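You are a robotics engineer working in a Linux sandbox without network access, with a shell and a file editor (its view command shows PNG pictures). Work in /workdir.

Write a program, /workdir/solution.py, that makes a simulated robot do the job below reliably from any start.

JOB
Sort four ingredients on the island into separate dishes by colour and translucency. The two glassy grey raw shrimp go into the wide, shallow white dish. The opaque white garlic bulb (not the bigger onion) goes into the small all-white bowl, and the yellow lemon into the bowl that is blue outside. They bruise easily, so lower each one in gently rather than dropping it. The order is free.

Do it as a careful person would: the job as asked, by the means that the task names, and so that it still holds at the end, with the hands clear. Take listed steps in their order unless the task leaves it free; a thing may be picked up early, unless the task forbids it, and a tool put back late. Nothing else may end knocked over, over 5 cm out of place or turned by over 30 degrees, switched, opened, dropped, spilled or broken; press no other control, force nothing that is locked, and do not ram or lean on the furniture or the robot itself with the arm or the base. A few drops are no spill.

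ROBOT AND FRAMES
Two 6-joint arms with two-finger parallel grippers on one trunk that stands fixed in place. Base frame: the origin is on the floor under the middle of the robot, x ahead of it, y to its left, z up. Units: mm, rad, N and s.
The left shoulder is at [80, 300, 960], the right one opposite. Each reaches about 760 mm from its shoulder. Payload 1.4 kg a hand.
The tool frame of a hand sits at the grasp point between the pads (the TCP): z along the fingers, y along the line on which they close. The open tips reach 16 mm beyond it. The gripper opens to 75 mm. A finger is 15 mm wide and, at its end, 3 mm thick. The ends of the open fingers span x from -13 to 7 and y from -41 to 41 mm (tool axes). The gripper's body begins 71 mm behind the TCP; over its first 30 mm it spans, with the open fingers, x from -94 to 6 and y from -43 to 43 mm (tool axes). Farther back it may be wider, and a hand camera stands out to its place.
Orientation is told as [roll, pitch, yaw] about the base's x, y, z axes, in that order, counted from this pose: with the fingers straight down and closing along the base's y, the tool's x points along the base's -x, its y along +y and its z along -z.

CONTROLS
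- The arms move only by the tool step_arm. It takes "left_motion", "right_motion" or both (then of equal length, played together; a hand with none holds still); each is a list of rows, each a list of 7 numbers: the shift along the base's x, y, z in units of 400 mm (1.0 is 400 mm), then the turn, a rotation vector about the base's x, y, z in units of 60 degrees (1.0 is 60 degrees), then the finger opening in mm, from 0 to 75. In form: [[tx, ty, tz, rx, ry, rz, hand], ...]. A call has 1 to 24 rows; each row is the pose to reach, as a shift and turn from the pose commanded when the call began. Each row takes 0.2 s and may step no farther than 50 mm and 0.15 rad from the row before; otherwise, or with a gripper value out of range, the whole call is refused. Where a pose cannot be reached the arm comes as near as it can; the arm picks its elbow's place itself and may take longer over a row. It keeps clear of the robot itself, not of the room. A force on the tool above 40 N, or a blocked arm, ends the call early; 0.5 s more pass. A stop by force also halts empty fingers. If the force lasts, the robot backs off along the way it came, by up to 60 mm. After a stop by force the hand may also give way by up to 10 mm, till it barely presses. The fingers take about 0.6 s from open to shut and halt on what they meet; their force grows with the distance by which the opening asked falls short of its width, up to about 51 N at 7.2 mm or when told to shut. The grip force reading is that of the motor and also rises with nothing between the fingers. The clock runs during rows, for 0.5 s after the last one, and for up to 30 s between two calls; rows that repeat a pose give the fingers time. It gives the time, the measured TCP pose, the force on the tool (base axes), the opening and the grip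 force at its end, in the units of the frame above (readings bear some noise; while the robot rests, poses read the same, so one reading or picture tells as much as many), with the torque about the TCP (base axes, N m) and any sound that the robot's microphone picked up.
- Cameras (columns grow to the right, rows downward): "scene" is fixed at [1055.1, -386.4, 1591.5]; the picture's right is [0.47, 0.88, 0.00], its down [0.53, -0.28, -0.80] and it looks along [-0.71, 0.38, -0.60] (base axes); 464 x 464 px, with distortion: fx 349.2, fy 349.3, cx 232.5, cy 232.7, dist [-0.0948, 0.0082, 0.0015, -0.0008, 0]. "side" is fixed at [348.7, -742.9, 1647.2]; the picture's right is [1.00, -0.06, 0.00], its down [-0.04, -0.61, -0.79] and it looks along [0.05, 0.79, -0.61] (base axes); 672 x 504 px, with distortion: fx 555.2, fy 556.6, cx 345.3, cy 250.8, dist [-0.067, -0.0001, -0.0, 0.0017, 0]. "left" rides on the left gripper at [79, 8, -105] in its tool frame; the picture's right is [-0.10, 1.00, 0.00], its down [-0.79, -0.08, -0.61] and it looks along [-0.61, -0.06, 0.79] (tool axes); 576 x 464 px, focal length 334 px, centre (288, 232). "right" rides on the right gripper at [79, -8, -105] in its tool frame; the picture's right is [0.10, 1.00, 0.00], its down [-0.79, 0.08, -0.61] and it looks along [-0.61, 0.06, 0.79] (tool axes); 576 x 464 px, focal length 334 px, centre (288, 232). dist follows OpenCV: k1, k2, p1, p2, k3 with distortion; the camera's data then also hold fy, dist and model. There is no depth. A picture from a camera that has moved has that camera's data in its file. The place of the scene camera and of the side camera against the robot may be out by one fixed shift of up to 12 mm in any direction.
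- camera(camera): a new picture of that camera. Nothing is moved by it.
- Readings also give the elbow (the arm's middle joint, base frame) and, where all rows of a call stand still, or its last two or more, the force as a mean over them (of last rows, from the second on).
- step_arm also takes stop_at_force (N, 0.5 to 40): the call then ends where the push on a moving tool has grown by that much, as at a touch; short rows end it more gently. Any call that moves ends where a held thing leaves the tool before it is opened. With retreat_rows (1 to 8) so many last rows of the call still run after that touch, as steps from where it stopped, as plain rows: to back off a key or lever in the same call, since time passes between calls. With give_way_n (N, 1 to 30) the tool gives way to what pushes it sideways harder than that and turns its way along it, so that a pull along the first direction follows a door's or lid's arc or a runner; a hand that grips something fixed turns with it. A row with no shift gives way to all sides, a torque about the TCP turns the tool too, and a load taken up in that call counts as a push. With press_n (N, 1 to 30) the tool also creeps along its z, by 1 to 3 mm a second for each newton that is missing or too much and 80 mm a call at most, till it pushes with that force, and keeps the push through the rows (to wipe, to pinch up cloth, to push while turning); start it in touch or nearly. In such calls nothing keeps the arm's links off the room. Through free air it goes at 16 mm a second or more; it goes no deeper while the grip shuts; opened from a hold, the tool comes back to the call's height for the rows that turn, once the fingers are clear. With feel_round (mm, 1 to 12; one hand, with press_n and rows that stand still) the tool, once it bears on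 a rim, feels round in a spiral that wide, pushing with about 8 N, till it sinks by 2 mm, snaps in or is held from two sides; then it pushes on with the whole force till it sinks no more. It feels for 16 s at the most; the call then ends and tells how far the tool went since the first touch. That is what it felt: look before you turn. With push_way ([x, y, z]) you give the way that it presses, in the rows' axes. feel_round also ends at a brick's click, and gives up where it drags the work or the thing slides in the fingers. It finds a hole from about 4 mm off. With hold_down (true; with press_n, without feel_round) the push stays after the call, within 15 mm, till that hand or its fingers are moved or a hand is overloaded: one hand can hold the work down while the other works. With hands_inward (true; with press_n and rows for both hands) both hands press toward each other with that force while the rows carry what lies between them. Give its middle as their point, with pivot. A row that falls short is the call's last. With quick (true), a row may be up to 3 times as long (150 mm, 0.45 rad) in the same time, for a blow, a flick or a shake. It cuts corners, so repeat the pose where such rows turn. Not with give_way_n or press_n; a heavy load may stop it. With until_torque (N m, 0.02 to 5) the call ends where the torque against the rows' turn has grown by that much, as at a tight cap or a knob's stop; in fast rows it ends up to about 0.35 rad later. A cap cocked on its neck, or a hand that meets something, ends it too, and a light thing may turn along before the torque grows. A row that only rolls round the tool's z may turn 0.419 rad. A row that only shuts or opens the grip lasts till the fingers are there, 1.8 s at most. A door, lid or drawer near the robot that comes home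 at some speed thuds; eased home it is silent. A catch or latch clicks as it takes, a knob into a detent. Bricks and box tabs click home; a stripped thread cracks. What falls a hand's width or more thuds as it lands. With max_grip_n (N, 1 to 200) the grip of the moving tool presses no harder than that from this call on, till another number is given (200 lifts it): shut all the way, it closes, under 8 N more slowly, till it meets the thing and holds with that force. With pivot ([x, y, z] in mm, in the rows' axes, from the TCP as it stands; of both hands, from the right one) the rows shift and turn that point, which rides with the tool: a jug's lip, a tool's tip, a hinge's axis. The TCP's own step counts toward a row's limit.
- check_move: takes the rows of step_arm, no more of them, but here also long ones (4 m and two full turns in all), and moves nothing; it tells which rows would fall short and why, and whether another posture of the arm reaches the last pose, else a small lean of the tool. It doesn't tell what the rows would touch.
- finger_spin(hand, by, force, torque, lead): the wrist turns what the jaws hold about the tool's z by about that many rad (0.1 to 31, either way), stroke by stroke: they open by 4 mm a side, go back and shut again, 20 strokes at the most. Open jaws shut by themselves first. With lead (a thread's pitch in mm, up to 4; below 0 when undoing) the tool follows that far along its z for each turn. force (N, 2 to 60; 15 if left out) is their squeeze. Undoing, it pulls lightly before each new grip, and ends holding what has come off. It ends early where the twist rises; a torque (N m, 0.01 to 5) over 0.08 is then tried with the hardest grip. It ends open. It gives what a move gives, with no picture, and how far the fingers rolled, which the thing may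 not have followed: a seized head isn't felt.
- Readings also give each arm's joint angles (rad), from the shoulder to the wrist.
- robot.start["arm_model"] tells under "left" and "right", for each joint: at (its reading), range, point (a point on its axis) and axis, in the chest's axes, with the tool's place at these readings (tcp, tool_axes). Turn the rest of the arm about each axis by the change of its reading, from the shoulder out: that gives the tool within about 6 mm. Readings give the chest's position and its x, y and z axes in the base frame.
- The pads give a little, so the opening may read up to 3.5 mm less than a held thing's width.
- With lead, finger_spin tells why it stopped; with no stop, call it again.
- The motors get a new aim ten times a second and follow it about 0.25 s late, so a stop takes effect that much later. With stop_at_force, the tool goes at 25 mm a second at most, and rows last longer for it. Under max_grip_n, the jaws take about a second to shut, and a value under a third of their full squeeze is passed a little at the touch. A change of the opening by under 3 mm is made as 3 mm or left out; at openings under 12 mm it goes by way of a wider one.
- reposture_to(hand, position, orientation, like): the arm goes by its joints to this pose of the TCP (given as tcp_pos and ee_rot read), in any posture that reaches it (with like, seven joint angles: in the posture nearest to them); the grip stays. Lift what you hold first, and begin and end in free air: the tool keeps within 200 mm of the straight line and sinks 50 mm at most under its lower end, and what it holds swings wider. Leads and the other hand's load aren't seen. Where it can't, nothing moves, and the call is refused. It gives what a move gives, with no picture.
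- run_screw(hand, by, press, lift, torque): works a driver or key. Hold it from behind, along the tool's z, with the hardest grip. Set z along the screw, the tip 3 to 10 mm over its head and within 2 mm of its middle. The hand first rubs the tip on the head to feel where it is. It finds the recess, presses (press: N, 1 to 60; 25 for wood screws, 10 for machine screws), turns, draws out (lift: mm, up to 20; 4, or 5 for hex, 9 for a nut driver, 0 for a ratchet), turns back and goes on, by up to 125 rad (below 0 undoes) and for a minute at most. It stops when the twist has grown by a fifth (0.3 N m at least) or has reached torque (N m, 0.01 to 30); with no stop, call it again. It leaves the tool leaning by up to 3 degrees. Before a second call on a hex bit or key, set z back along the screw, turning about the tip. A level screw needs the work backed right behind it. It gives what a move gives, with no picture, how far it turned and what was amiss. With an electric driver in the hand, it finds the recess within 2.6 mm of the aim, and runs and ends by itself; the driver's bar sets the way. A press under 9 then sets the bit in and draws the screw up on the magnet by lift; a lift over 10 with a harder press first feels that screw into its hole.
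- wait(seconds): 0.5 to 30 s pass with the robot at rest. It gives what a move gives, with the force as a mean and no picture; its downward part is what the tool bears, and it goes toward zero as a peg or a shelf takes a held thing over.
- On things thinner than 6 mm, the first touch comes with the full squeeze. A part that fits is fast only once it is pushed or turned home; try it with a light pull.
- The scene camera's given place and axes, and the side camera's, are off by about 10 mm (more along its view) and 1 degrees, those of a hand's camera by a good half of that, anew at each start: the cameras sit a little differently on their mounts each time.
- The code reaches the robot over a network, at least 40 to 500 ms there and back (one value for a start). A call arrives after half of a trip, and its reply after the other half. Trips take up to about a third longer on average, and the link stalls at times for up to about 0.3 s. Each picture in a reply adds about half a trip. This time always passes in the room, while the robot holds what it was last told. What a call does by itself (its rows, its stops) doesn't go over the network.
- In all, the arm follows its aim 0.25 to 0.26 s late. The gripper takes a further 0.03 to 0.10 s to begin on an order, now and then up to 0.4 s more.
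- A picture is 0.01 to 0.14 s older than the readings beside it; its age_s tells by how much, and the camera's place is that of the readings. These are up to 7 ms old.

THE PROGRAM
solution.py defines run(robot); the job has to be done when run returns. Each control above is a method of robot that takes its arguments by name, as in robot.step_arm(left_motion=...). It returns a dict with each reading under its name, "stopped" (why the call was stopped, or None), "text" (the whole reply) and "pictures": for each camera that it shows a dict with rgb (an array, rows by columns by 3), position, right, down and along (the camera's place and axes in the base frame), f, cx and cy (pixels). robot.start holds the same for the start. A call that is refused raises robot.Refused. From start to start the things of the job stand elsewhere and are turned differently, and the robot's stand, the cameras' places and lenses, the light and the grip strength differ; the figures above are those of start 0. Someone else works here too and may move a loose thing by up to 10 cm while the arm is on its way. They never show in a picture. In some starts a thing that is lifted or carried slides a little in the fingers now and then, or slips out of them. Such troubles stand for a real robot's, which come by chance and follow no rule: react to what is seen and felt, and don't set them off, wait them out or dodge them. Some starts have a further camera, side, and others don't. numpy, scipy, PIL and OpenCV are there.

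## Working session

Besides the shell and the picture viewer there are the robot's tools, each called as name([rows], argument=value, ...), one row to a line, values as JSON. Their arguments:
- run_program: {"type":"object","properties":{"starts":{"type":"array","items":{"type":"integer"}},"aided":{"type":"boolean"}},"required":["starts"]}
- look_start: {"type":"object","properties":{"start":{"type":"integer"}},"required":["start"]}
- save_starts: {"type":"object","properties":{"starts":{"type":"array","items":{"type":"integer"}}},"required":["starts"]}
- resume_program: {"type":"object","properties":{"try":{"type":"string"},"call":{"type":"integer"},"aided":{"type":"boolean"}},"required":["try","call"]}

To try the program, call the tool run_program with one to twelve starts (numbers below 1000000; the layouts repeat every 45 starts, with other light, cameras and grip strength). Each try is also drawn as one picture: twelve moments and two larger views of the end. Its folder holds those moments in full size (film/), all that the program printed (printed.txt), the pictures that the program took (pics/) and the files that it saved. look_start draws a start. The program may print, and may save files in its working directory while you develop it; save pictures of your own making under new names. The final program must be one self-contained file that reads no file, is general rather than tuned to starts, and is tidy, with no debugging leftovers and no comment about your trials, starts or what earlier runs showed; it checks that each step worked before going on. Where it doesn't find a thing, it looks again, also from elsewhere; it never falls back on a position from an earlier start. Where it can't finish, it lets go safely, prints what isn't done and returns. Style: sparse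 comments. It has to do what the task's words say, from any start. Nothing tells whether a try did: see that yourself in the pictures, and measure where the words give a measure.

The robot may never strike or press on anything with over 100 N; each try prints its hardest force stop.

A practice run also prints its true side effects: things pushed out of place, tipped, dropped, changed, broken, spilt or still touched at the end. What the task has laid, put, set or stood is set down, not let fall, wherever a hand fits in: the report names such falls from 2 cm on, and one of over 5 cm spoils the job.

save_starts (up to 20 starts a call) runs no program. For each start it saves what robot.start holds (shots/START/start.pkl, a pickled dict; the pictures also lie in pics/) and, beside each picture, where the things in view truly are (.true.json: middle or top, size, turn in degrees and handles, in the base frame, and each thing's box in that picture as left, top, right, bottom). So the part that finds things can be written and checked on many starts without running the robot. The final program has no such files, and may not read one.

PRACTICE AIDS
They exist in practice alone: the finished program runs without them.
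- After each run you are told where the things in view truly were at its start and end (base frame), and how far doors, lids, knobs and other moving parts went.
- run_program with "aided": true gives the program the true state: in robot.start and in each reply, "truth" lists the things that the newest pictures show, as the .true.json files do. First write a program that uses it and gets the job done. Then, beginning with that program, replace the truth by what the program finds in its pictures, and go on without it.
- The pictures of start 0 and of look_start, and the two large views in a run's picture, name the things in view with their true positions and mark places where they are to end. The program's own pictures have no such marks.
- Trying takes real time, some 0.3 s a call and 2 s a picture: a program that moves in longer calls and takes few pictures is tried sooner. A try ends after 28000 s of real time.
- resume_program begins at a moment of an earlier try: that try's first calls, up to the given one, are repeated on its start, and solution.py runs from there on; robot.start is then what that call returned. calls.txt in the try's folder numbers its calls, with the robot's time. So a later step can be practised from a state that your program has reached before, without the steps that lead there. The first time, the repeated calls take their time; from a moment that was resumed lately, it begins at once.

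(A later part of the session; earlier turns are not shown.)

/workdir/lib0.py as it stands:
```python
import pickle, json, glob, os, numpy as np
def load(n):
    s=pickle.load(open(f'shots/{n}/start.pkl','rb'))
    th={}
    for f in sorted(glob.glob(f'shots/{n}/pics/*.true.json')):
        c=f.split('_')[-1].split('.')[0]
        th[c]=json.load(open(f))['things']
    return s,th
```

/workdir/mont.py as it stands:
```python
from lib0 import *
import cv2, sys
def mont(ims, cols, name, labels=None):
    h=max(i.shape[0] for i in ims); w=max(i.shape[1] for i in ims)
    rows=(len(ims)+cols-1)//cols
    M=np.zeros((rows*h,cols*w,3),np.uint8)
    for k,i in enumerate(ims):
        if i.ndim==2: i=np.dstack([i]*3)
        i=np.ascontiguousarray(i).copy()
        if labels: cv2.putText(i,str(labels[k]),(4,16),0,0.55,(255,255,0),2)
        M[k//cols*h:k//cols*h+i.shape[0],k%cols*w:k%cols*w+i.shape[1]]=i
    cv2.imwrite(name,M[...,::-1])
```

run_program(starts=[100,101,102,103,104,105,106,107,108,109])

```text
start 100: the program ran to its end; ended at 231 s after 126 calls; force stops 0; side effects: none; picture: runs/026_start100/film.png
truly, at the start (base frame, mm): garlic bulb middle [441.0, -294.0, 936.0], turned 65.0 degrees; cereal bowl middle [639.0, -269.0, 944.0], turned -1.0 degrees; lemon middle [432.0, 469.0, 938.0], turned 75.0 degrees; cereal bowl middle [725.0, 291.0, 944.0], turned 110.0 degrees; peeled shrimp middle [451.0, -134.0, 916.0], turned -14.0 degrees; shrimp dish middle [520.0, 50.0, 932.0], turned 180.0 degrees; peeled shrimp middle [484.0, 221.0, 916.0], turned 137.0 degrees; oregano jar middle [540.0, -430.0, 960.0], turned 90.0 degrees; paprika jar middle [510.0, -500.0, 960.0], turned 90.0 degrees; lid middle [540.0, -430.0,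 1004.0], turned 90.0 degrees; lid middle [510.0, -500.0, 1004.0], turned 90.0 degrees
truly, at the end (base frame, mm): garlic bulb middle [652.0, -266.0, 945.0], turned 71.0 degrees; cereal bowl middle [639.0, -269.0, 944.0], turned -1.0 degrees; lemon middle [742.0, 283.0, 949.0], turned 3.0 degrees; cereal bowl middle [725.0, 291.0, 944.0], turned 110.0 degrees; peeled shrimp middle [504.0, -12.0, 921.0], turned 84.0 degrees; shrimp dish middle [520.0, 50.0, 932.0], turned 180.0 degrees; peeled shrimp middle [503.0, 85.0, 921.0], turned 180.0 degrees; lid middle [540.0, -430.0, 1004.0], turned 90.0 degrees; lid middle [510.0, -500.0, 1004.0], turned 90.0 degrees; oregano jar middle [540.0, -430.0, 960.0], turned 90.0 degrees; paprika jar middle [510.0, -500.0, 960.0], turned 90.0 degrees; salt shaker middle [530.0, -570.0, 954.0], turned 90.0 degrees; pepper mill middle [480.0, -650.0, 1000.0], turned 90.0 degrees
truly, parts that move: kitchen timer's dial turns from 0 (shut) to 355 (open) degrees: 0 at the start, 0 to 0 on the way, 0 at the end; heat dial turns from 0 (shut) to 180 (open) degrees: 0 at the start, 0 to 0 on the way, 0 at the end

start 101: the program ran to its end; ended at 219 s after 127 calls; force stops 0; side effects: none; picture: runs/026_start101/film.png
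truly, at the start (base frame, mm): garlic bulb middle [523.0, -211.0, 936.0], turned -13.0 degrees; cereal bowl middle [665.0, -321.0, 944.0], turned 101.0 degrees; lemon middle [450.0, 334.0, 938.0], turned -48.0 degrees; cereal bowl middle [620.0, 179.0, 944.0], turned 99.0 degrees; peeled shrimp middle [416.0, -310.0, 916.0], turned -178.0 degrees; shrimp dish middle [520.0, -50.0, 932.0], turned 180.0 degrees; peeled shrimp middle [426.0, 97.0, 916.0], turned 4.0 degrees; oregano jar middle [540.0, -530.0, 960.0], turned 90.0 degrees; lid middle [540.0, -530.0, 1004.0], turned 90.0 degrees; paprika jar middle [510.0, -600.0, 960.0], turned 90.0 degrees; lid middle [510.0, -600.0, 1004.0], turned 90.0 degrees; bamboo chopping board middle [671.0, 522.0, 915.0], turned 93.0 degrees; salt shaker middle [530.0, -670.0, 954.0], turned 90.0 degrees
truly, at the end (base frame, mm): garlic bulb middle [680.0, -321.0, 945.0], turned -74.0 degrees; cereal bowl middle [665.0, -321.0, 944.0], turned 101.0 degrees; lemon middle [621.0, 178.0, 946.0], turned -12.0 degrees; cereal bowl middle [620.0, 179.0, 944.0], turned 99.0 degrees; peeled shrimp middle [502.0, -90.0, 921.0], turned -122.0 degrees; shrimp dish middle [520.0, -50.0, 932.0], turned 180.0 degrees; peeled shrimp middle [521.0, -11.0, 921.0], turned 33.0 degrees; lid middle [540.0, -530.0, 1004.0], turned 90.0 degrees; oregano jar middle [540.0, -530.0, 960.0], turned 90.0 degrees; lid middle [510.0, -600.0, 1004.0], turned 90.0 degrees; paprika jar middle [510.0, -600.0, 960.0], turned 90.0 degrees; salt shaker middle [530.0, -670.0, 954.0], turned 90.0 degrees
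truly, parts that move: kitchen timer's dial turns from 0 (shut) to 355 (open) degrees: 0 at the start, 0 to 0 on the way, 0 at the end; heat dial turns from 0 (shut) to 180 (open) degrees: 0 at the start, 0 to 0 on the way, 0 at the end

start 102: the program ran to its end; ended at 259 s after 144 calls; force stops 0; side effects: none; picture: runs/026_start102/film.png
truly, at the start (base frame, mm): garlic bulb middle [413.0, -199.0, 936.0], turned 89.0 degrees; cereal bowl middle [617.0, -176.0, 944.0], turned -86.0 degrees; lemon middle [521.0, 311.0, 938.0], turned -95.0 degrees; cereal bowl middle [741.0, 277.0, 944.0], turned -36.0 degrees; peeled shrimp middle [437.0, -113.0, 916.0], turned 116.0 degrees; shrimp dish middle [445.0, 65.0, 932.0], turned -172.0 degrees; peeled shrimp middle [367.0, 271.0, 916.0], turned -32.0 degrees; lid middle [460.0, -500.0, 1004.0], turned 90.0 degrees; paprika jar middle [460.0, -500.0, 960.0], turned 90.0 degrees; lid middle [490.0, -430.0, 1004.0], turned 90.0 degrees; oregano jar middle [490.0, -430.0, 960.0], turned 90.0 degrees; pepper mill middle [430.0, -650.0, 1000.0], turned 90.0 degrees; salt shaker middle [480.0, -570.0, 954.0], turned 90.0 degrees
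truly, at the end (base frame, mm): garlic bulb middle [626.0, -171.0, 944.0], turned 71.0 degrees; cereal bowl middle [617.0, -176.0, 944.0], turned -86.0 degrees; lemon middle [759.0, 273.0, 949.0], turned -23.0 degrees; cereal bowl middle [741.0, 277.0, 944.0], turned -36.0 degrees; peeled shrimp middle [425.0, 20.0, 921.0], turned 121.0 degrees; shrimp dish middle [445.0, 65.0, 932.0], turned -172.0 degrees; peeled shrimp middle [423.0, 107.0, 921.0], turned 2.0 degrees; lid middle [490.0, -430.0, 1004.0], turned 90.0 degrees; lid middle [460.0, -500.0, 1004.0], turned 90.0 degrees; oregano jar middle [490.0, -430.0, 960.0], turned 90.0 degrees; paprika jar middle [460.0, -500.0, 960.0], turned 90.0 degrees; salt shaker middle [480.0, -570.0, 954.0], turned 90.0 degrees; pepper mill middle [430.0, -650.0, 1000.0], turned 90.0 degrees
truly, parts that move: heat dial turns from 0 (shut) to 180 (open) degrees: 0 at the start, 0 to 0 on the way, 0 at the end; kitchen timer's dial turns from 0 (shut) to 355 (open) degrees: 0 at the start, 0 to 0 on the way, 0 at the end

start 103: the program ran to its end; ended at 222 s after 124 calls; force stops 0; side effects: none; picture: runs/026_start103/film.png
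truly, at the start (base frame, mm): garlic bulb middle [433.0, -263.0, 936.0], turned -1.0 degrees; cereal bowl middle [657.0, -227.0, 944.0], turned 120.0 degrees; lemon middle [461.0, 259.0, 938.0], turned -92.0 degrees; cereal bowl middle [670.0, 269.0, 944.0], turned 4.0 degrees; peeled shrimp middle [453.0, -170.0, 916.0], turned -76.0 degrees; shrimp dish middle [520.0, 0.0, 932.0], turned 180.0 degrees; peeled shrimp middle [477.0, 167.0, 916.0], turned -151.0 degrees; oregano jar middle [540.0, -480.0, 960.0], turned 90.0 degrees; lid middle [540.0, -480.0, 1004.0], turned 90.0 degrees; paprika jar middle [510.0, -550.0, 960.0], turned 90.0 degrees; lid middle [510.0, -550.0, 1004.0], turned 90.0 degrees; salt shaker middle [530.0, -620.0, 954.0], turned 90.0 degrees; pepper mill middle [480.0, -700.0, 1000.0], turned 90.0 degrees
truly, at the end (base frame, mm): garlic bulb middle [676.0, -224.0, 947.0], turned -25.0 degrees; cereal bowl middle [657.0, -227.0, 944.0], turned 119.0 degrees; lemon middle [681.0, 264.0, 947.0], turned -5.0 degrees; cereal bowl middle [670.0, 269.0, 944.0], turned 3.0 degrees; peeled shrimp middle [500.0, -40.0, 921.0], turned -91.0 degrees; shrimp dish middle [520.0, 0.0, 932.0], turned 180.0 degrees; peeled shrimp middle [479.0, 40.0, 921.0], turned 166.0 degrees; lid middle [540.0, -480.0, 1004.0], turned 90.0 degrees; lid middle [510.0, -550.0, 1004.0], turned 90.0 degrees; oregano jar middle [540.0, -480.0, 960.0], turned 90.0 degrees; paprika jar middle [510.0, -550.0, 960.0], turned 90.0 degrees; salt shaker middle [530.0, -620.0, 954.0], turned 90.0 degrees; pepper mill middle [480.0, -700.0, 1000.0], turned 90.0 degrees
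truly, parts that move: kitchen timer's dial turns from 0 (shut) to 355 (open) degrees: 0 at the start, 0 to 0 on the way, 0 at the end; heat dial turns from 0 (shut) to 180 (open) degrees: 0 at the start, 0 to 0 on the way, 0 at the end

start 104: the program ran to its end; ended at 243 s after 135 calls; force stops 0; side effects: none; picture: runs/026_start104/film.png
truly, at the start (base frame, mm): garlic bulb middle [454.0, -326.0, 936.0], turned -158.0 degrees; cereal bowl middle [622.0, -230.0, 944.0], turned -73.0 degrees; lemon middle [553.0, 186.0, 938.0], turned 16.0 degrees; cereal bowl middle [780.0, 224.0, 944.0], turned 152.0 degrees; peeled shrimp middle [454.0, -156.0, 916.0], turned 118.0 degrees; shrimp dish middle [520.0, 0.0, 932.0], turned 180.0 degrees; peeled shrimp middle [414.0, 190.0, 916.0], turned 138.0 degrees; paprika jar middle [510.0, -550.0, 960.0], turned 90.0 degrees; lid middle [510.0, -550.0, 1004.0], turned 90.0 degrees; oregano jar middle [540.0, -480.0, 960.0], turned 90.0 degrees; lid middle [540.0, -480.0, 1004.0], turned 90.0 degrees; glass lid middle [765.0, -570.0, 949.0], turned 115.0 degrees
truly, at the end (base frame, mm): garlic bulb middle [633.0, -227.0, 944.0], turned -153.0 degrees; cereal bowl middle [622.0, -230.0, 944.0], turned -73.0 degrees; lemon middle [762.0, 219.0, 945.0], turned -168.0 degrees; cereal bowl middle [779.0, 223.0, 944.0], turned 151.0 degrees; peeled shrimp middle [522.0, -42.0, 921.0], turned 110.0 degrees; shrimp dish middle [520.0, 0.0, 932.0], turned -180.0 degrees; peeled shrimp middle [503.0, 40.0, 921.0], turned 170.0 degrees; lid middle [540.0, -480.0, 1004.0], turned 90.0 degrees; lid middle [510.0, -550.0, 1004.0], turned 90.0 degrees; oregano jar middle [540.0, -480.0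, 960.0], turned 90.0 degrees; paprika jar middle [510.0, -550.0, 960.0], turned 90.0 degrees; salt shaker middle [530.0, -620.0, 954.0], turned 90.0 degrees; pepper mill middle [480.0, -700.0, 1000.0], turned 90.0 degrees
truly, parts that move: kitchen timer's dial turns from 0 (shut) to 355 (open) degrees: 0 at the start, 0 to 0 on the way, 0 at the end; heat dial turns from 0 (shut) to 180 (open) degrees: 0 at the start, 0 to 0 on the way, 0 at the end

start 105: the program ran to its end; ended at 232 s after 125 calls; force stops 0; side effects: none; picture: runs/026_start105/film.png
truly, at the start (base frame, mm): garlic bulb middle [438.0, -308.0, 936.0], turned 90.0 degrees; cereal bowl middle [664.0, -177.0, 944.0], turned 119.0 degrees; lemon middle [421.0, 350.0, 938.0], turned 171.0 degrees; cereal bowl middle [778.0, 246.0, 944.0], turned -105.0 degrees; peeled shrimp middle [527.0, -228.0, 916.0], turned -80.0 degrees; shrimp dish middle [520.0, 50.0, 932.0], turned 180.0 degrees; peeled shrimp middle [549.0, 333.0, 916.0], turned 85.0 degrees; oregano jar middle [540.0, -430.0, 960.0], turned 90.0 degrees; paprika jar middle [510.0, -500.0, 960.0], turned 90.0 degrees; lid middle [540.0, -430.0, 1004.0], turned 90.0 degrees; lid middle [510.0, -500.0, 1004.0], turned 90.0 degrees; salt shaker middle [530.0, -570.0, 954.0], turned 90.0 degrees; pepper mill middle [480.0, -650.0, 1000.0], turned 90.0 degrees
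truly, at the end (base frame, mm): garlic bulb middle [683.0, -170.0, 948.0], turned 101.0 degrees; cereal bowl middle [664.0, -177.0, 944.0], turned 119.0 degrees; lemon middle [772.0, 254.0, 946.0], turned 171.0 degrees; cereal bowl middle [777.0, 246.0, 944.0], turned -104.0 degrees; peeled shrimp middle [525.0, 10.0, 921.0], turned -93.0 degrees; shrimp dish middle [520.0, 50.0, 932.0], turned 180.0 degrees; peeled shrimp middle [499.0, 90.0, 921.0], turned 44.0 degrees; lid middle [540.0, -430.0, 1004.0], turned 90.0 degrees; lid middle [510.0, -500.0, 1004.0], turned 90.0 degrees; oregano jar middle [540.0, -430.0, 960.0], turned 90.0 degrees; paprika jar middle [510.0, -500.0, 960.0], turned 90.0 degrees; salt shaker middle [530.0, -570.0, 954.0], turned 90.0 degrees; pepper mill middle [480.0, -650.0, 1000.0], turned 90.0 degrees
truly, parts that move: kitchen timer's dial turns from 0 (shut) to 355 (open) degrees: 0 at the start, 0 to 0 on the way, 0 at the end; heat dial turns from 0 (shut) to 180 (open) degrees: 0 at the start, 0 to 0 on the way, 0 at the end

start 106: the simulator could not run this start; take another

start 107: the program ran to its end; ended at 257 s after 120 calls; force stops 0; side effects: none; picture: runs/026_start107/film.png
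truly, at the start (base frame, mm): garlic bulb middle [451.0, -197.0, 936.0], turned 128.0 degrees; cereal bowl middle [626.0, -171.0, 944.0], turned 30.0 degrees; lemon middle [521.0, 419.0, 938.0], turned 13.0 degrees; cereal bowl middle [725.0, 263.0, 944.0], turned 75.0 degrees; peeled shrimp middle [437.0, -110.0, 916.0], turned -64.0 degrees; shrimp dish middle [451.0, 100.0, 932.0], turned 85.0 degrees; peeled shrimp middle [506.0, 339.0, 916.0], turned 81.0 degrees; lid middle [460.0, -450.0, 1004.0], turned 90.0 degrees; paprika jar middle [460.0, -450.0, 960.0], turned 90.0 degrees; pepper mill middle [430.0, -600.0, 1000.0], turned 90.0 degrees; salt shaker middle [480.0, -520.0, 954.0], turned 90.0 degrees; lid middle [490.0, -380.0, 1004.0], turned 90.0 degrees; oregano jar middle [490.0, -380.0, 960.0], turned 90.0 degrees; hot sauce bottle middle [450.0, -700.0, 1001.0], turned 90.0 degrees; lid middle [450.0, -700.0, 1087.0], turned 90.0 degrees
truly, at the end (base frame, mm): garlic bulb middle [637.0, -165.0, 944.0], turned 82.0 degrees; cereal bowl middle [626.0, -171.0, 944.0], turned 30.0 degrees; lemon middle [746.0, 261.0, 950.0], turned -3.0 degrees; cereal bowl middle [725.0, 263.0, 944.0], turned 75.0 degrees; peeled shrimp middle [434.0, 61.0, 921.0], turned -83.0 degrees; shrimp dish middle [451.0, 100.0, 932.0], turned 85.0 degrees; peeled shrimp middle [428.0, 141.0, 921.0], turned 46.0 degrees; lid middle [460.0, -450.0, 1004.0], turned 90.0 degrees; lid middle [490.0, -380.0, 1004.0], turned 90.0 degrees; paprika jar middle [460.0, -450.0, 960.0], turned 90.0 degrees; oregano jar middle [490.0, -380.0, 960.0], turned 90.0 degrees; salt shaker middle [480.0, -520.0, 954.0], turned 90.0 degrees; pepper mill middle [430.0, -600.0, 1000.0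], turned 90.0 degrees; lid middle [450.0, -700.0, 1087.0], turned 90.0 degrees; hot sauce bottle middle [450.0, -700.0, 1001.0], turned 90.0 degrees
truly, parts that move: heat dial turns from 0 (shut) to 180 (open) degrees: 0 at the start, 0 to 0 on the way, 0 at the end; kitchen timer's dial turns from 0 (shut) to 355 (open) degrees: 0 at the start, 0 to 0 on the way, 0 at the end

start 108: the program ran to its end; ended at 228 s after 118 calls; force stops 0; side effects: none; picture: runs/026_start108/film.png
truly, at the start (base frame, mm): garlic bulb middle [526.0, -289.0, 936.0], turned 1.0 degrees; cereal bowl middle [673.0, -295.0, 944.0], turned -47.0 degrees; lemon middle [427.0, 264.0, 938.0], turned 171.0 degrees; cereal bowl middle [701.0, 213.0, 944.0], turned 28.0 degrees; peeled shrimp middle [411.0, -255.0, 916.0], turned -73.0 degrees; shrimp dish middle [520.0, -50.0, 932.0], turned 180.0 degrees; peeled shrimp middle [481.0, 107.0, 916.0], turned -29.0 degrees; oregano jar middle [540.0, -530.0, 960.0], turned 90.0 degrees; lid middle [540.0, -530.0, 1004.0], turned 90.0 degrees; paprika jar middle [510.0, -600.0, 960.0], turned 90.0 degrees; lid middle [510.0, -600.0, 1004.0], turned 90.0 degrees; bamboo chopping board middle [671.0, 522.0, 915.0], turned 93.0 degrees; salt shaker middle [530.0, -670.0, 954.0], turned 90.0 degrees
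truly, at the end (base frame, mm): garlic bulb middle [690.0, -293.0, 946.0], turned 0.0 degrees; cereal bowl middle [673.0, -295.0, 944.0], turned -47.0 degrees; lemon middle [720.0, 204.0, 950.0], turned 165.0 degrees; cereal bowl middle [701.0, 213.0, 944.0], turned 28.0 degrees; peeled shrimp middle [481.0, -92.0, 921.0], turned -98.0 degrees; shrimp dish middle [520.0, -50.0, 932.0], turned 180.0 degrees; peeled shrimp middle [520.0, -8.0, 921.0], turned 12.0 degrees; lid middle [540.0, -530.0, 1004.0], turned 90.0 degrees; oregano jar middle [540.0, -530.0, 960.0], turned 90.0 degrees; lid middle [510.0, -600.0, 1004.0], turned 90.0 degrees; paprika jar middle [510.0, -600.0, 960.0], turned 90.0 degrees; salt shaker middle [530.0, -670.0, 954.0], turned 90.0 degrees
truly, parts that move: kitchen timer's dial turns from 0 (shut) to 355 (open) degrees: 0 at the start, 0 to 0 on the way, 0 at the end; heat dial turns from 0 (shut) to 180 (open) degrees: 0 at the start, 0 to 0 on the way, 0 at the end

start 109: the program ran to its end; ended at 285 s after 162 calls; force stops 0; side effects: none; picture: runs/026_start109/film.png
truly, at the start (base frame, mm): garlic bulb middle [501.0, -350.0, 936.0], turned 43.0 degrees; cereal bowl middle [637.0, -186.0, 944.0], turned -110.0 degrees; lemon middle [426.0, 466.0, 938.0], turned 112.0 degrees; cereal bowl middle [703.0, 313.0, 944.0], turned -72.0 degrees; peeled shrimp middle [498.0, -168.0, 916.0], turned -84.0 degrees; shrimp dish middle [520.0, 50.0, 932.0], turned 180.0 degrees; peeled shrimp middle [464.0, 241.0, 916.0], turned -177.0 degrees; paprika jar middle [510.0, -500.0, 960.0], turned 90.0 degrees; lid middle [510.0, -500.0, 1004.0], turned 90.0 degrees; oregano jar middle [540.0, -430.0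, 960.0], turned 90.0 degrees; salt shaker middle [530.0, -570.0, 954.0], turned 90.0 degrees; lid middle [540.0, -430.0, 1004.0], turned 90.0 degrees; pepper mill middle [480.0, -650.0, 1000.0], turned 90.0 degrees; hot sauce bottle middle [500.0, -750.0, 1001.0], turned 90.0 degrees; lid middle [500.0, -750.0, 1087.0], turned 90.0 degrees
truly, at the end (base frame, mm): garlic bulb middle [652.0, -181.0, 947.0], turned 96.0 degrees; cereal bowl middle [637.0, -186.0, 944.0], turned -109.0 degrees; lemon middle [723.0, 310.0, 950.0], turned 8.0 degrees; cereal bowl middle [703.0, 313.0, 944.0], turned -72.0 degrees; peeled shrimp middle [521.0, 11.0, 919.0], turned -1.0 degrees; shrimp dish middle [520.0, 50.0, 932.0], turned 180.0 degrees; peeled shrimp middle [497.0, 89.0, 921.0], turned -176.0 degrees; lid middle [540.0, -430.0, 1004.0], turned 90.0 degrees; lid middle [510.0, -500.0, 1004.0], turned 90.0 degrees; oregano jar middle [540.0, -430.0, 960.0], turned 90.0 degrees; paprika jar middle [510.0, -500.0, 960.0], turned 90.0 degrees; salt shaker middle [530.0, -570.0, 954.0], turned 90.0 degrees; pepper mill middle [480.0, -650.0, 1000.0], turned 90.0 degrees
truly, parts that move: kitchen timer's dial turns from 0 (shut) to 355 (open) degrees: 0 at the start, 0 to 0 on the way, 0 at the end; heat dial turns from 0 (shut) to 180 (open) degrees: 0 at the start, 0 to 0 on the way, 0 at the end
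```

```bash
cd /workdir && ls runs/026_start109 runs/026_start109/film | tr '\n' ' '; head -c 600 runs/026_start109/calls.txt; echo; for d in runs/026*; do echo $d grips $(grep -c max_grip $d/calls.txt) $(grep -ci "left the tool\|stopped\|thud" $d/calls.txt) printed: $(cat $d/printed.txt | head -3); done
```

```text
runs/026_start109: calls.txt film film.png pics printed.txt solution.py  runs/026_start109/film: 00_0s.png 01_16s.png 02_33s.png 03_67s.png 04_86s.png 05_104s.png 06_125s.png 07_150s.png 08_178s.png 09_210s.png 10_250s.png 11_285s.png 1 2.7 s step_arm
2 5.3 s step_arm
3 6.9 s step_arm
4 9.0 s step_arm
5 10.6 s step_arm
6 10.7 s camera
7 11.0 s camera
8 13.2 s step_arm
9 13.3 s camera
10 13.5 s camera
11 16.4 s step_arm
12 16.5 s camera
13 17.0 s camera
14 19.2 s step_arm
15 19.3 s camera
16 19.9 s camera
17 22.2 s step_arm
18 22.3 s camera
19 22.8 s camera
20 25.2 s step_arm
21 25.3 s camera
22 25.9 s camera
23 28.1 s step_arm
24 28.2 s camera
25 28.6 s camera
26 30.7 s step_arm
27 30.8 s camera
28 31.1 s camera
29 33.4 s step_arm
30 33.5 s camera
31 33.9 s camera
32 37.6 s step_arm
33 55.3 s step_arm
34 55.4 s camera
35 57
runs/026_start100 grips 0 0 printed:
runs/026_start101 grips 0 0 printed:
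runs/026_start102 grips 0 0 printed:
runs/026_start103 grips 0 0 printed:
runs/026_start104 grips 0 0 printed:
runs/026_start105 grips 0 0 printed:
runs/026_start107 grips 0 0 printed:
runs/026_start108 grips 0 0 printed:
runs/026_start109 grips 0 0 printed:
```

View /workdir/runs/026_start109/film.png

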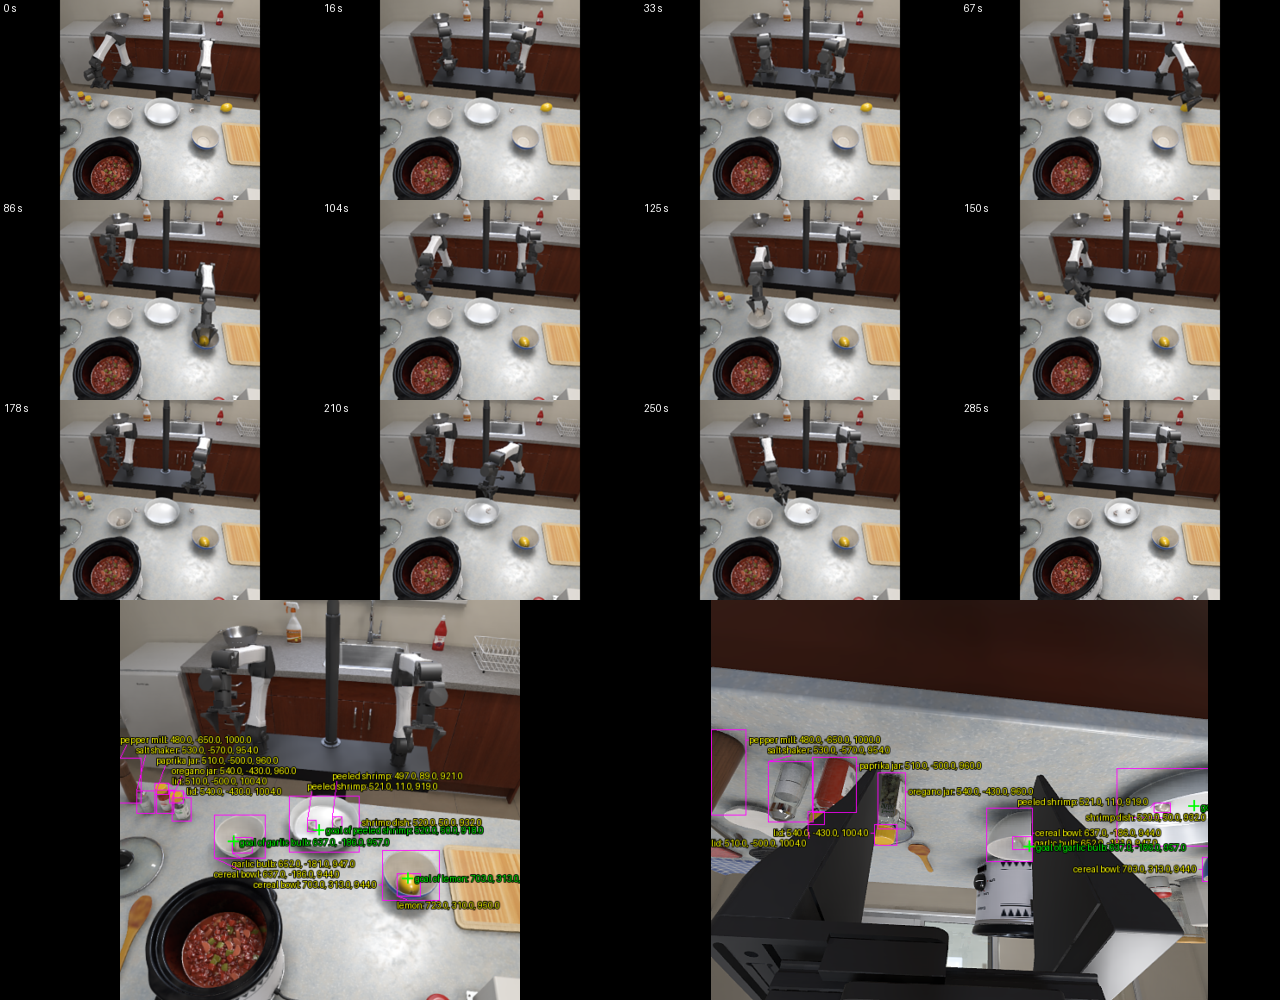

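```bash
cd /workdir && ls runs/026_start109/pics | grep png | tail -28 | tr '\n' ' '; cat > t_m.py <<'E'
import sys,glob,cv2,numpy as np
from mont import mont
ims=[];lab=[]
for spec in sys.argv[1:]:
    s,a,b=spec.split(':'); d=sorted(glob.glob('runs/*_start'+s))[-1]
    for f in sorted(glob.glob(d+'/pics/*.png')):
        n=f.split('/')[-1]; i=int(n.split('_')[0])
        if int(a)<=i<=int(b):
            ims.append(cv2.resize(cv2.imread(f)[:300,70:506,::-1],None,fx=.42,fy=.42,interpolation=cv2.INTER_AREA)); lab.append(f'{s}:{i}{n.split("_")[1][0]}')
mont(ims,7,'view/a.png',lab)
E
python3 t_m.py 109:76:170 102:33:150
```

```text
036_left.png 037_right.png 041_left.png 044_left.png 054_left.png 059_left.png 068_left.png 072_right.png 076_right.png 087_right.png 091_right.png 101_right.png 103_right.png 107_right.png 121_right.png 125_left.png 127_left.png 136_left.png 140_left.png 148_left.png 151_right.png 154_right.png 166_right.png 168_right.png 170_right.png 180_right.png 184_right.png 193_right.png 
```

View /workdir/view/a.png

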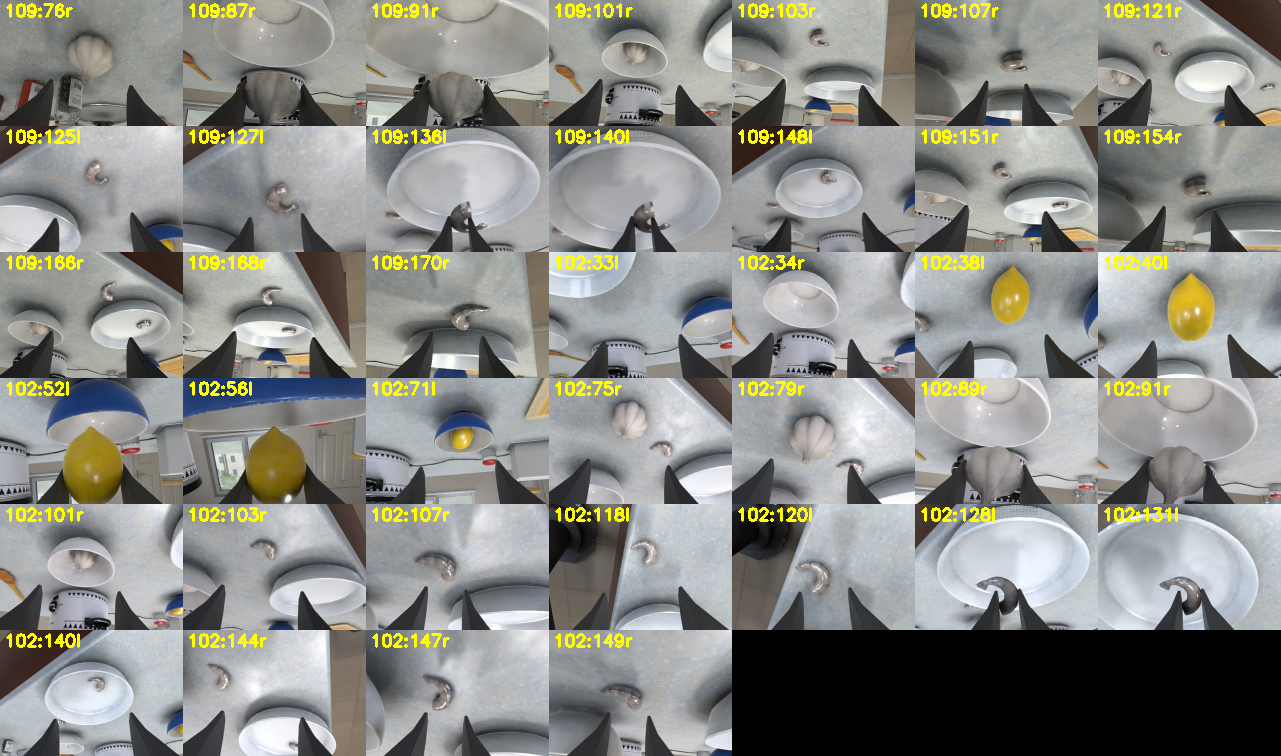

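```bash
cd /workdir && cp solution.py final_v5.py && cp dev_solution.py solution.py
```

```text
(no output)
```

run_program(starts=[109,102], aided=true)

```text
start 109: the program ran to its end; ended at 228 s after 134 calls; force stops 0; side effects: none; picture: runs/027_start109/film.png
truly, at the start (base frame, mm): garlic bulb middle [501.0, -350.0, 936.0], turned 43.0 degrees; cereal bowl middle [637.0, -186.0, 944.0], turned -110.0 degrees; lemon middle [426.0, 466.0, 938.0], turned 112.0 degrees; cereal bowl middle [703.0, 313.0, 944.0], turned -72.0 degrees; peeled shrimp middle [498.0, -168.0, 916.0], turned -84.0 degrees; shrimp dish middle [520.0, 50.0, 932.0], turned 180.0 degrees; peeled shrimp middle [464.0, 241.0, 916.0], turned -177.0 degrees; paprika jar middle [510.0, -500.0, 960.0], turned 90.0 degrees; lid middle [510.0, -500.0, 1004.0], turned 90.0 degrees; oregano jar middle [540.0, -430.0, 960.0], turned 90.0 degrees; salt shaker middle [530.0, -570.0, 954.0], turned 90.0 degrees; lid middle [540.0, -430.0, 1004.0], turned 90.0 degrees; pepper mill middle [480.0, -650.0, 1000.0], turned 90.0 degrees; hot sauce bottle middle [500.0, -750.0, 1001.0], turned 90.0 degrees; lid middle [500.0, -750.0, 1087.0], turned 90.0 degrees
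truly, at the end (base frame, mm): garlic bulb middle [650.0, -179.0, 946.0], turned 99.0 degrees; cereal bowl middle [637.0, -186.0, 944.0], turned -109.0 degrees; lemon middle [725.0, 312.0, 950.0], turned 6.0 degrees; cereal bowl middle [703.0, 313.0, 944.0], turned -72.0 degrees; peeled shrimp middle [527.0, 10.0, 921.0], turned -113.0 degrees; shrimp dish middle [520.0, 50.0, 932.0], turned 180.0 degrees; peeled shrimp middle [498.0, 89.0, 921.0], turned -177.0 degrees; lid middle [540.0, -430.0, 1004.0], turned 90.0 degrees; lid middle [510.0, -500.0, 1004.0], turned 90.0 degrees; oregano jar middle [540.0, -430.0, 960.0], turned 90.0 degrees; paprika jar middle [510.0, -500.0, 960.0], turned 90.0 degrees; salt shaker middle [530.0, -570.0, 954.0], turned 90.0 degrees; pepper mill middle [480.0, -650.0, 1000.0], turned 90.0 degrees
truly, parts that move: kitchen timer's dial turns from 0 (shut) to 355 (open) degrees: 0 at the start, 0 to 0 on the way, 0 at the end; heat dial turns from 0 (shut) to 180 (open) degrees: 0 at the start, 0 to 0 on the way, 0 at the end

start 102: the program ran to its end; ended at 230 s after 132 calls; force stops 0; side effects: none; picture: runs/027_start102/film.png
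truly, at the start (base frame, mm): garlic bulb middle [413.0, -199.0, 936.0], turned 89.0 degrees; cereal bowl middle [617.0, -176.0, 944.0], turned -86.0 degrees; lemon middle [521.0, 311.0, 938.0], turned -95.0 degrees; cereal bowl middle [741.0, 277.0, 944.0], turned -36.0 degrees; peeled shrimp middle [437.0, -113.0, 916.0], turned 116.0 degrees; shrimp dish middle [445.0, 65.0, 932.0], turned -172.0 degrees; peeled shrimp middle [367.0, 271.0, 916.0], turned -32.0 degrees; lid middle [460.0, -500.0, 1004.0], turned 90.0 degrees; paprika jar middle [460.0, -500.0, 960.0], turned 90.0 degrees; lid middle [490.0, -430.0, 1004.0], turned 90.0 degrees; oregano jar middle [490.0, -430.0, 960.0], turned 90.0 degrees; pepper mill middle [430.0, -650.0, 1000.0], turned 90.0 degrees; salt shaker middle [480.0, -570.0, 954.0], turned 90.0 degrees
truly, at the end (base frame, mm): garlic bulb middle [628.0, -171.0, 944.0], turned 73.0 degrees; cereal bowl middle [617.0, -176.0, 944.0], turned -86.0 degrees; lemon middle [760.0, 273.0, 949.0], turned -17.0 degrees; cereal bowl middle [741.0, 277.0, 944.0], turned -36.0 degrees; peeled shrimp middle [446.0, 21.0, 921.0], turned 118.0 degrees; shrimp dish middle [445.0, 65.0, 932.0], turned -172.0 degrees; peeled shrimp middle [425.0, 108.0, 921.0], turned -1.0 degrees; lid middle [490.0, -430.0, 1004.0], turned 90.0 degrees; lid middle [460.0, -500.0, 1004.0], turned 90.0 degrees; oregano jar middle [490.0, -430.0, 960.0], turned 90.0 degrees; paprika jar middle [460.0, -500.0, 960.0], turned 90.0 degrees; salt shaker middle [480.0, -570.0, 954.0], turned 90.0 degrees; pepper mill middle [430.0, -650.0, 1000.0], turned 90.0 degrees
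truly, parts that move: heat dial turns from 0 (shut) to 180 (open) degrees: 0 at the start, 0 to 0 on the way, 0 at the end; kitchen timer's dial turns from 0 (shut) to 355 (open) degrees: 0 at the start, 0 to 0 on the way, 0 at the end
```

```bash
cd /workdir; ls; cat dev.json; wc -l final_v5.py; ls runs | tail -30
```

```text
__pycache__
ba.py
build.sh
cache
crops.py
dev.json
dev_solution.py
dv.py
edit.py
exp1.py
final.py
final_v5.py
kfit.py
kin.py
lib0.py
main.py
mkshr.py
mont.py
mot.py
pics
plan.py
pv.py
reg.py
rp.py
runs
shots
solution.py
src
src_v1
src_v2
src_v3
src_v4
src_v5
start0
t1.py
t10.py
t11.py
t2.py
t3.py
t4.py
t5.py
t6.py
t7.py
t8.py
t9.py
t_brute.py
t_check.py
t_d.py
t_face.py
t_far.py
t_fp.py
t_fr.py
t_g.py
t_g2.py
t_grips.py
t_lay.py
t_m.py
t_mem.py
t_moves.py
t_osc.py
t_outer.py
t_plan.py
t_prep.py
t_push.py
t_refind.py
t_reg.py
t_sat.py
t_shape.py
t_shr.py
t_slide.py
t_survey.py
t_tan.py
t_th.py
t_v.py
t_ves.py
tr.py
view
viz.py
{}
1689 final_v5.py
021_start83
022_start83
022_start86
022_start87
022_start88
022_start89
022_start90
022_start91
022_start92
023_start93
023_start94
023_start95
023_start97
023_start98
024_start79
024_start95
024_start99
025_start79
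025_start99
026_start100
026_start101
026_start102
026_start103
026_start104
026_start105
026_start107
026_start108
026_start109
027_start102
027_start109
```

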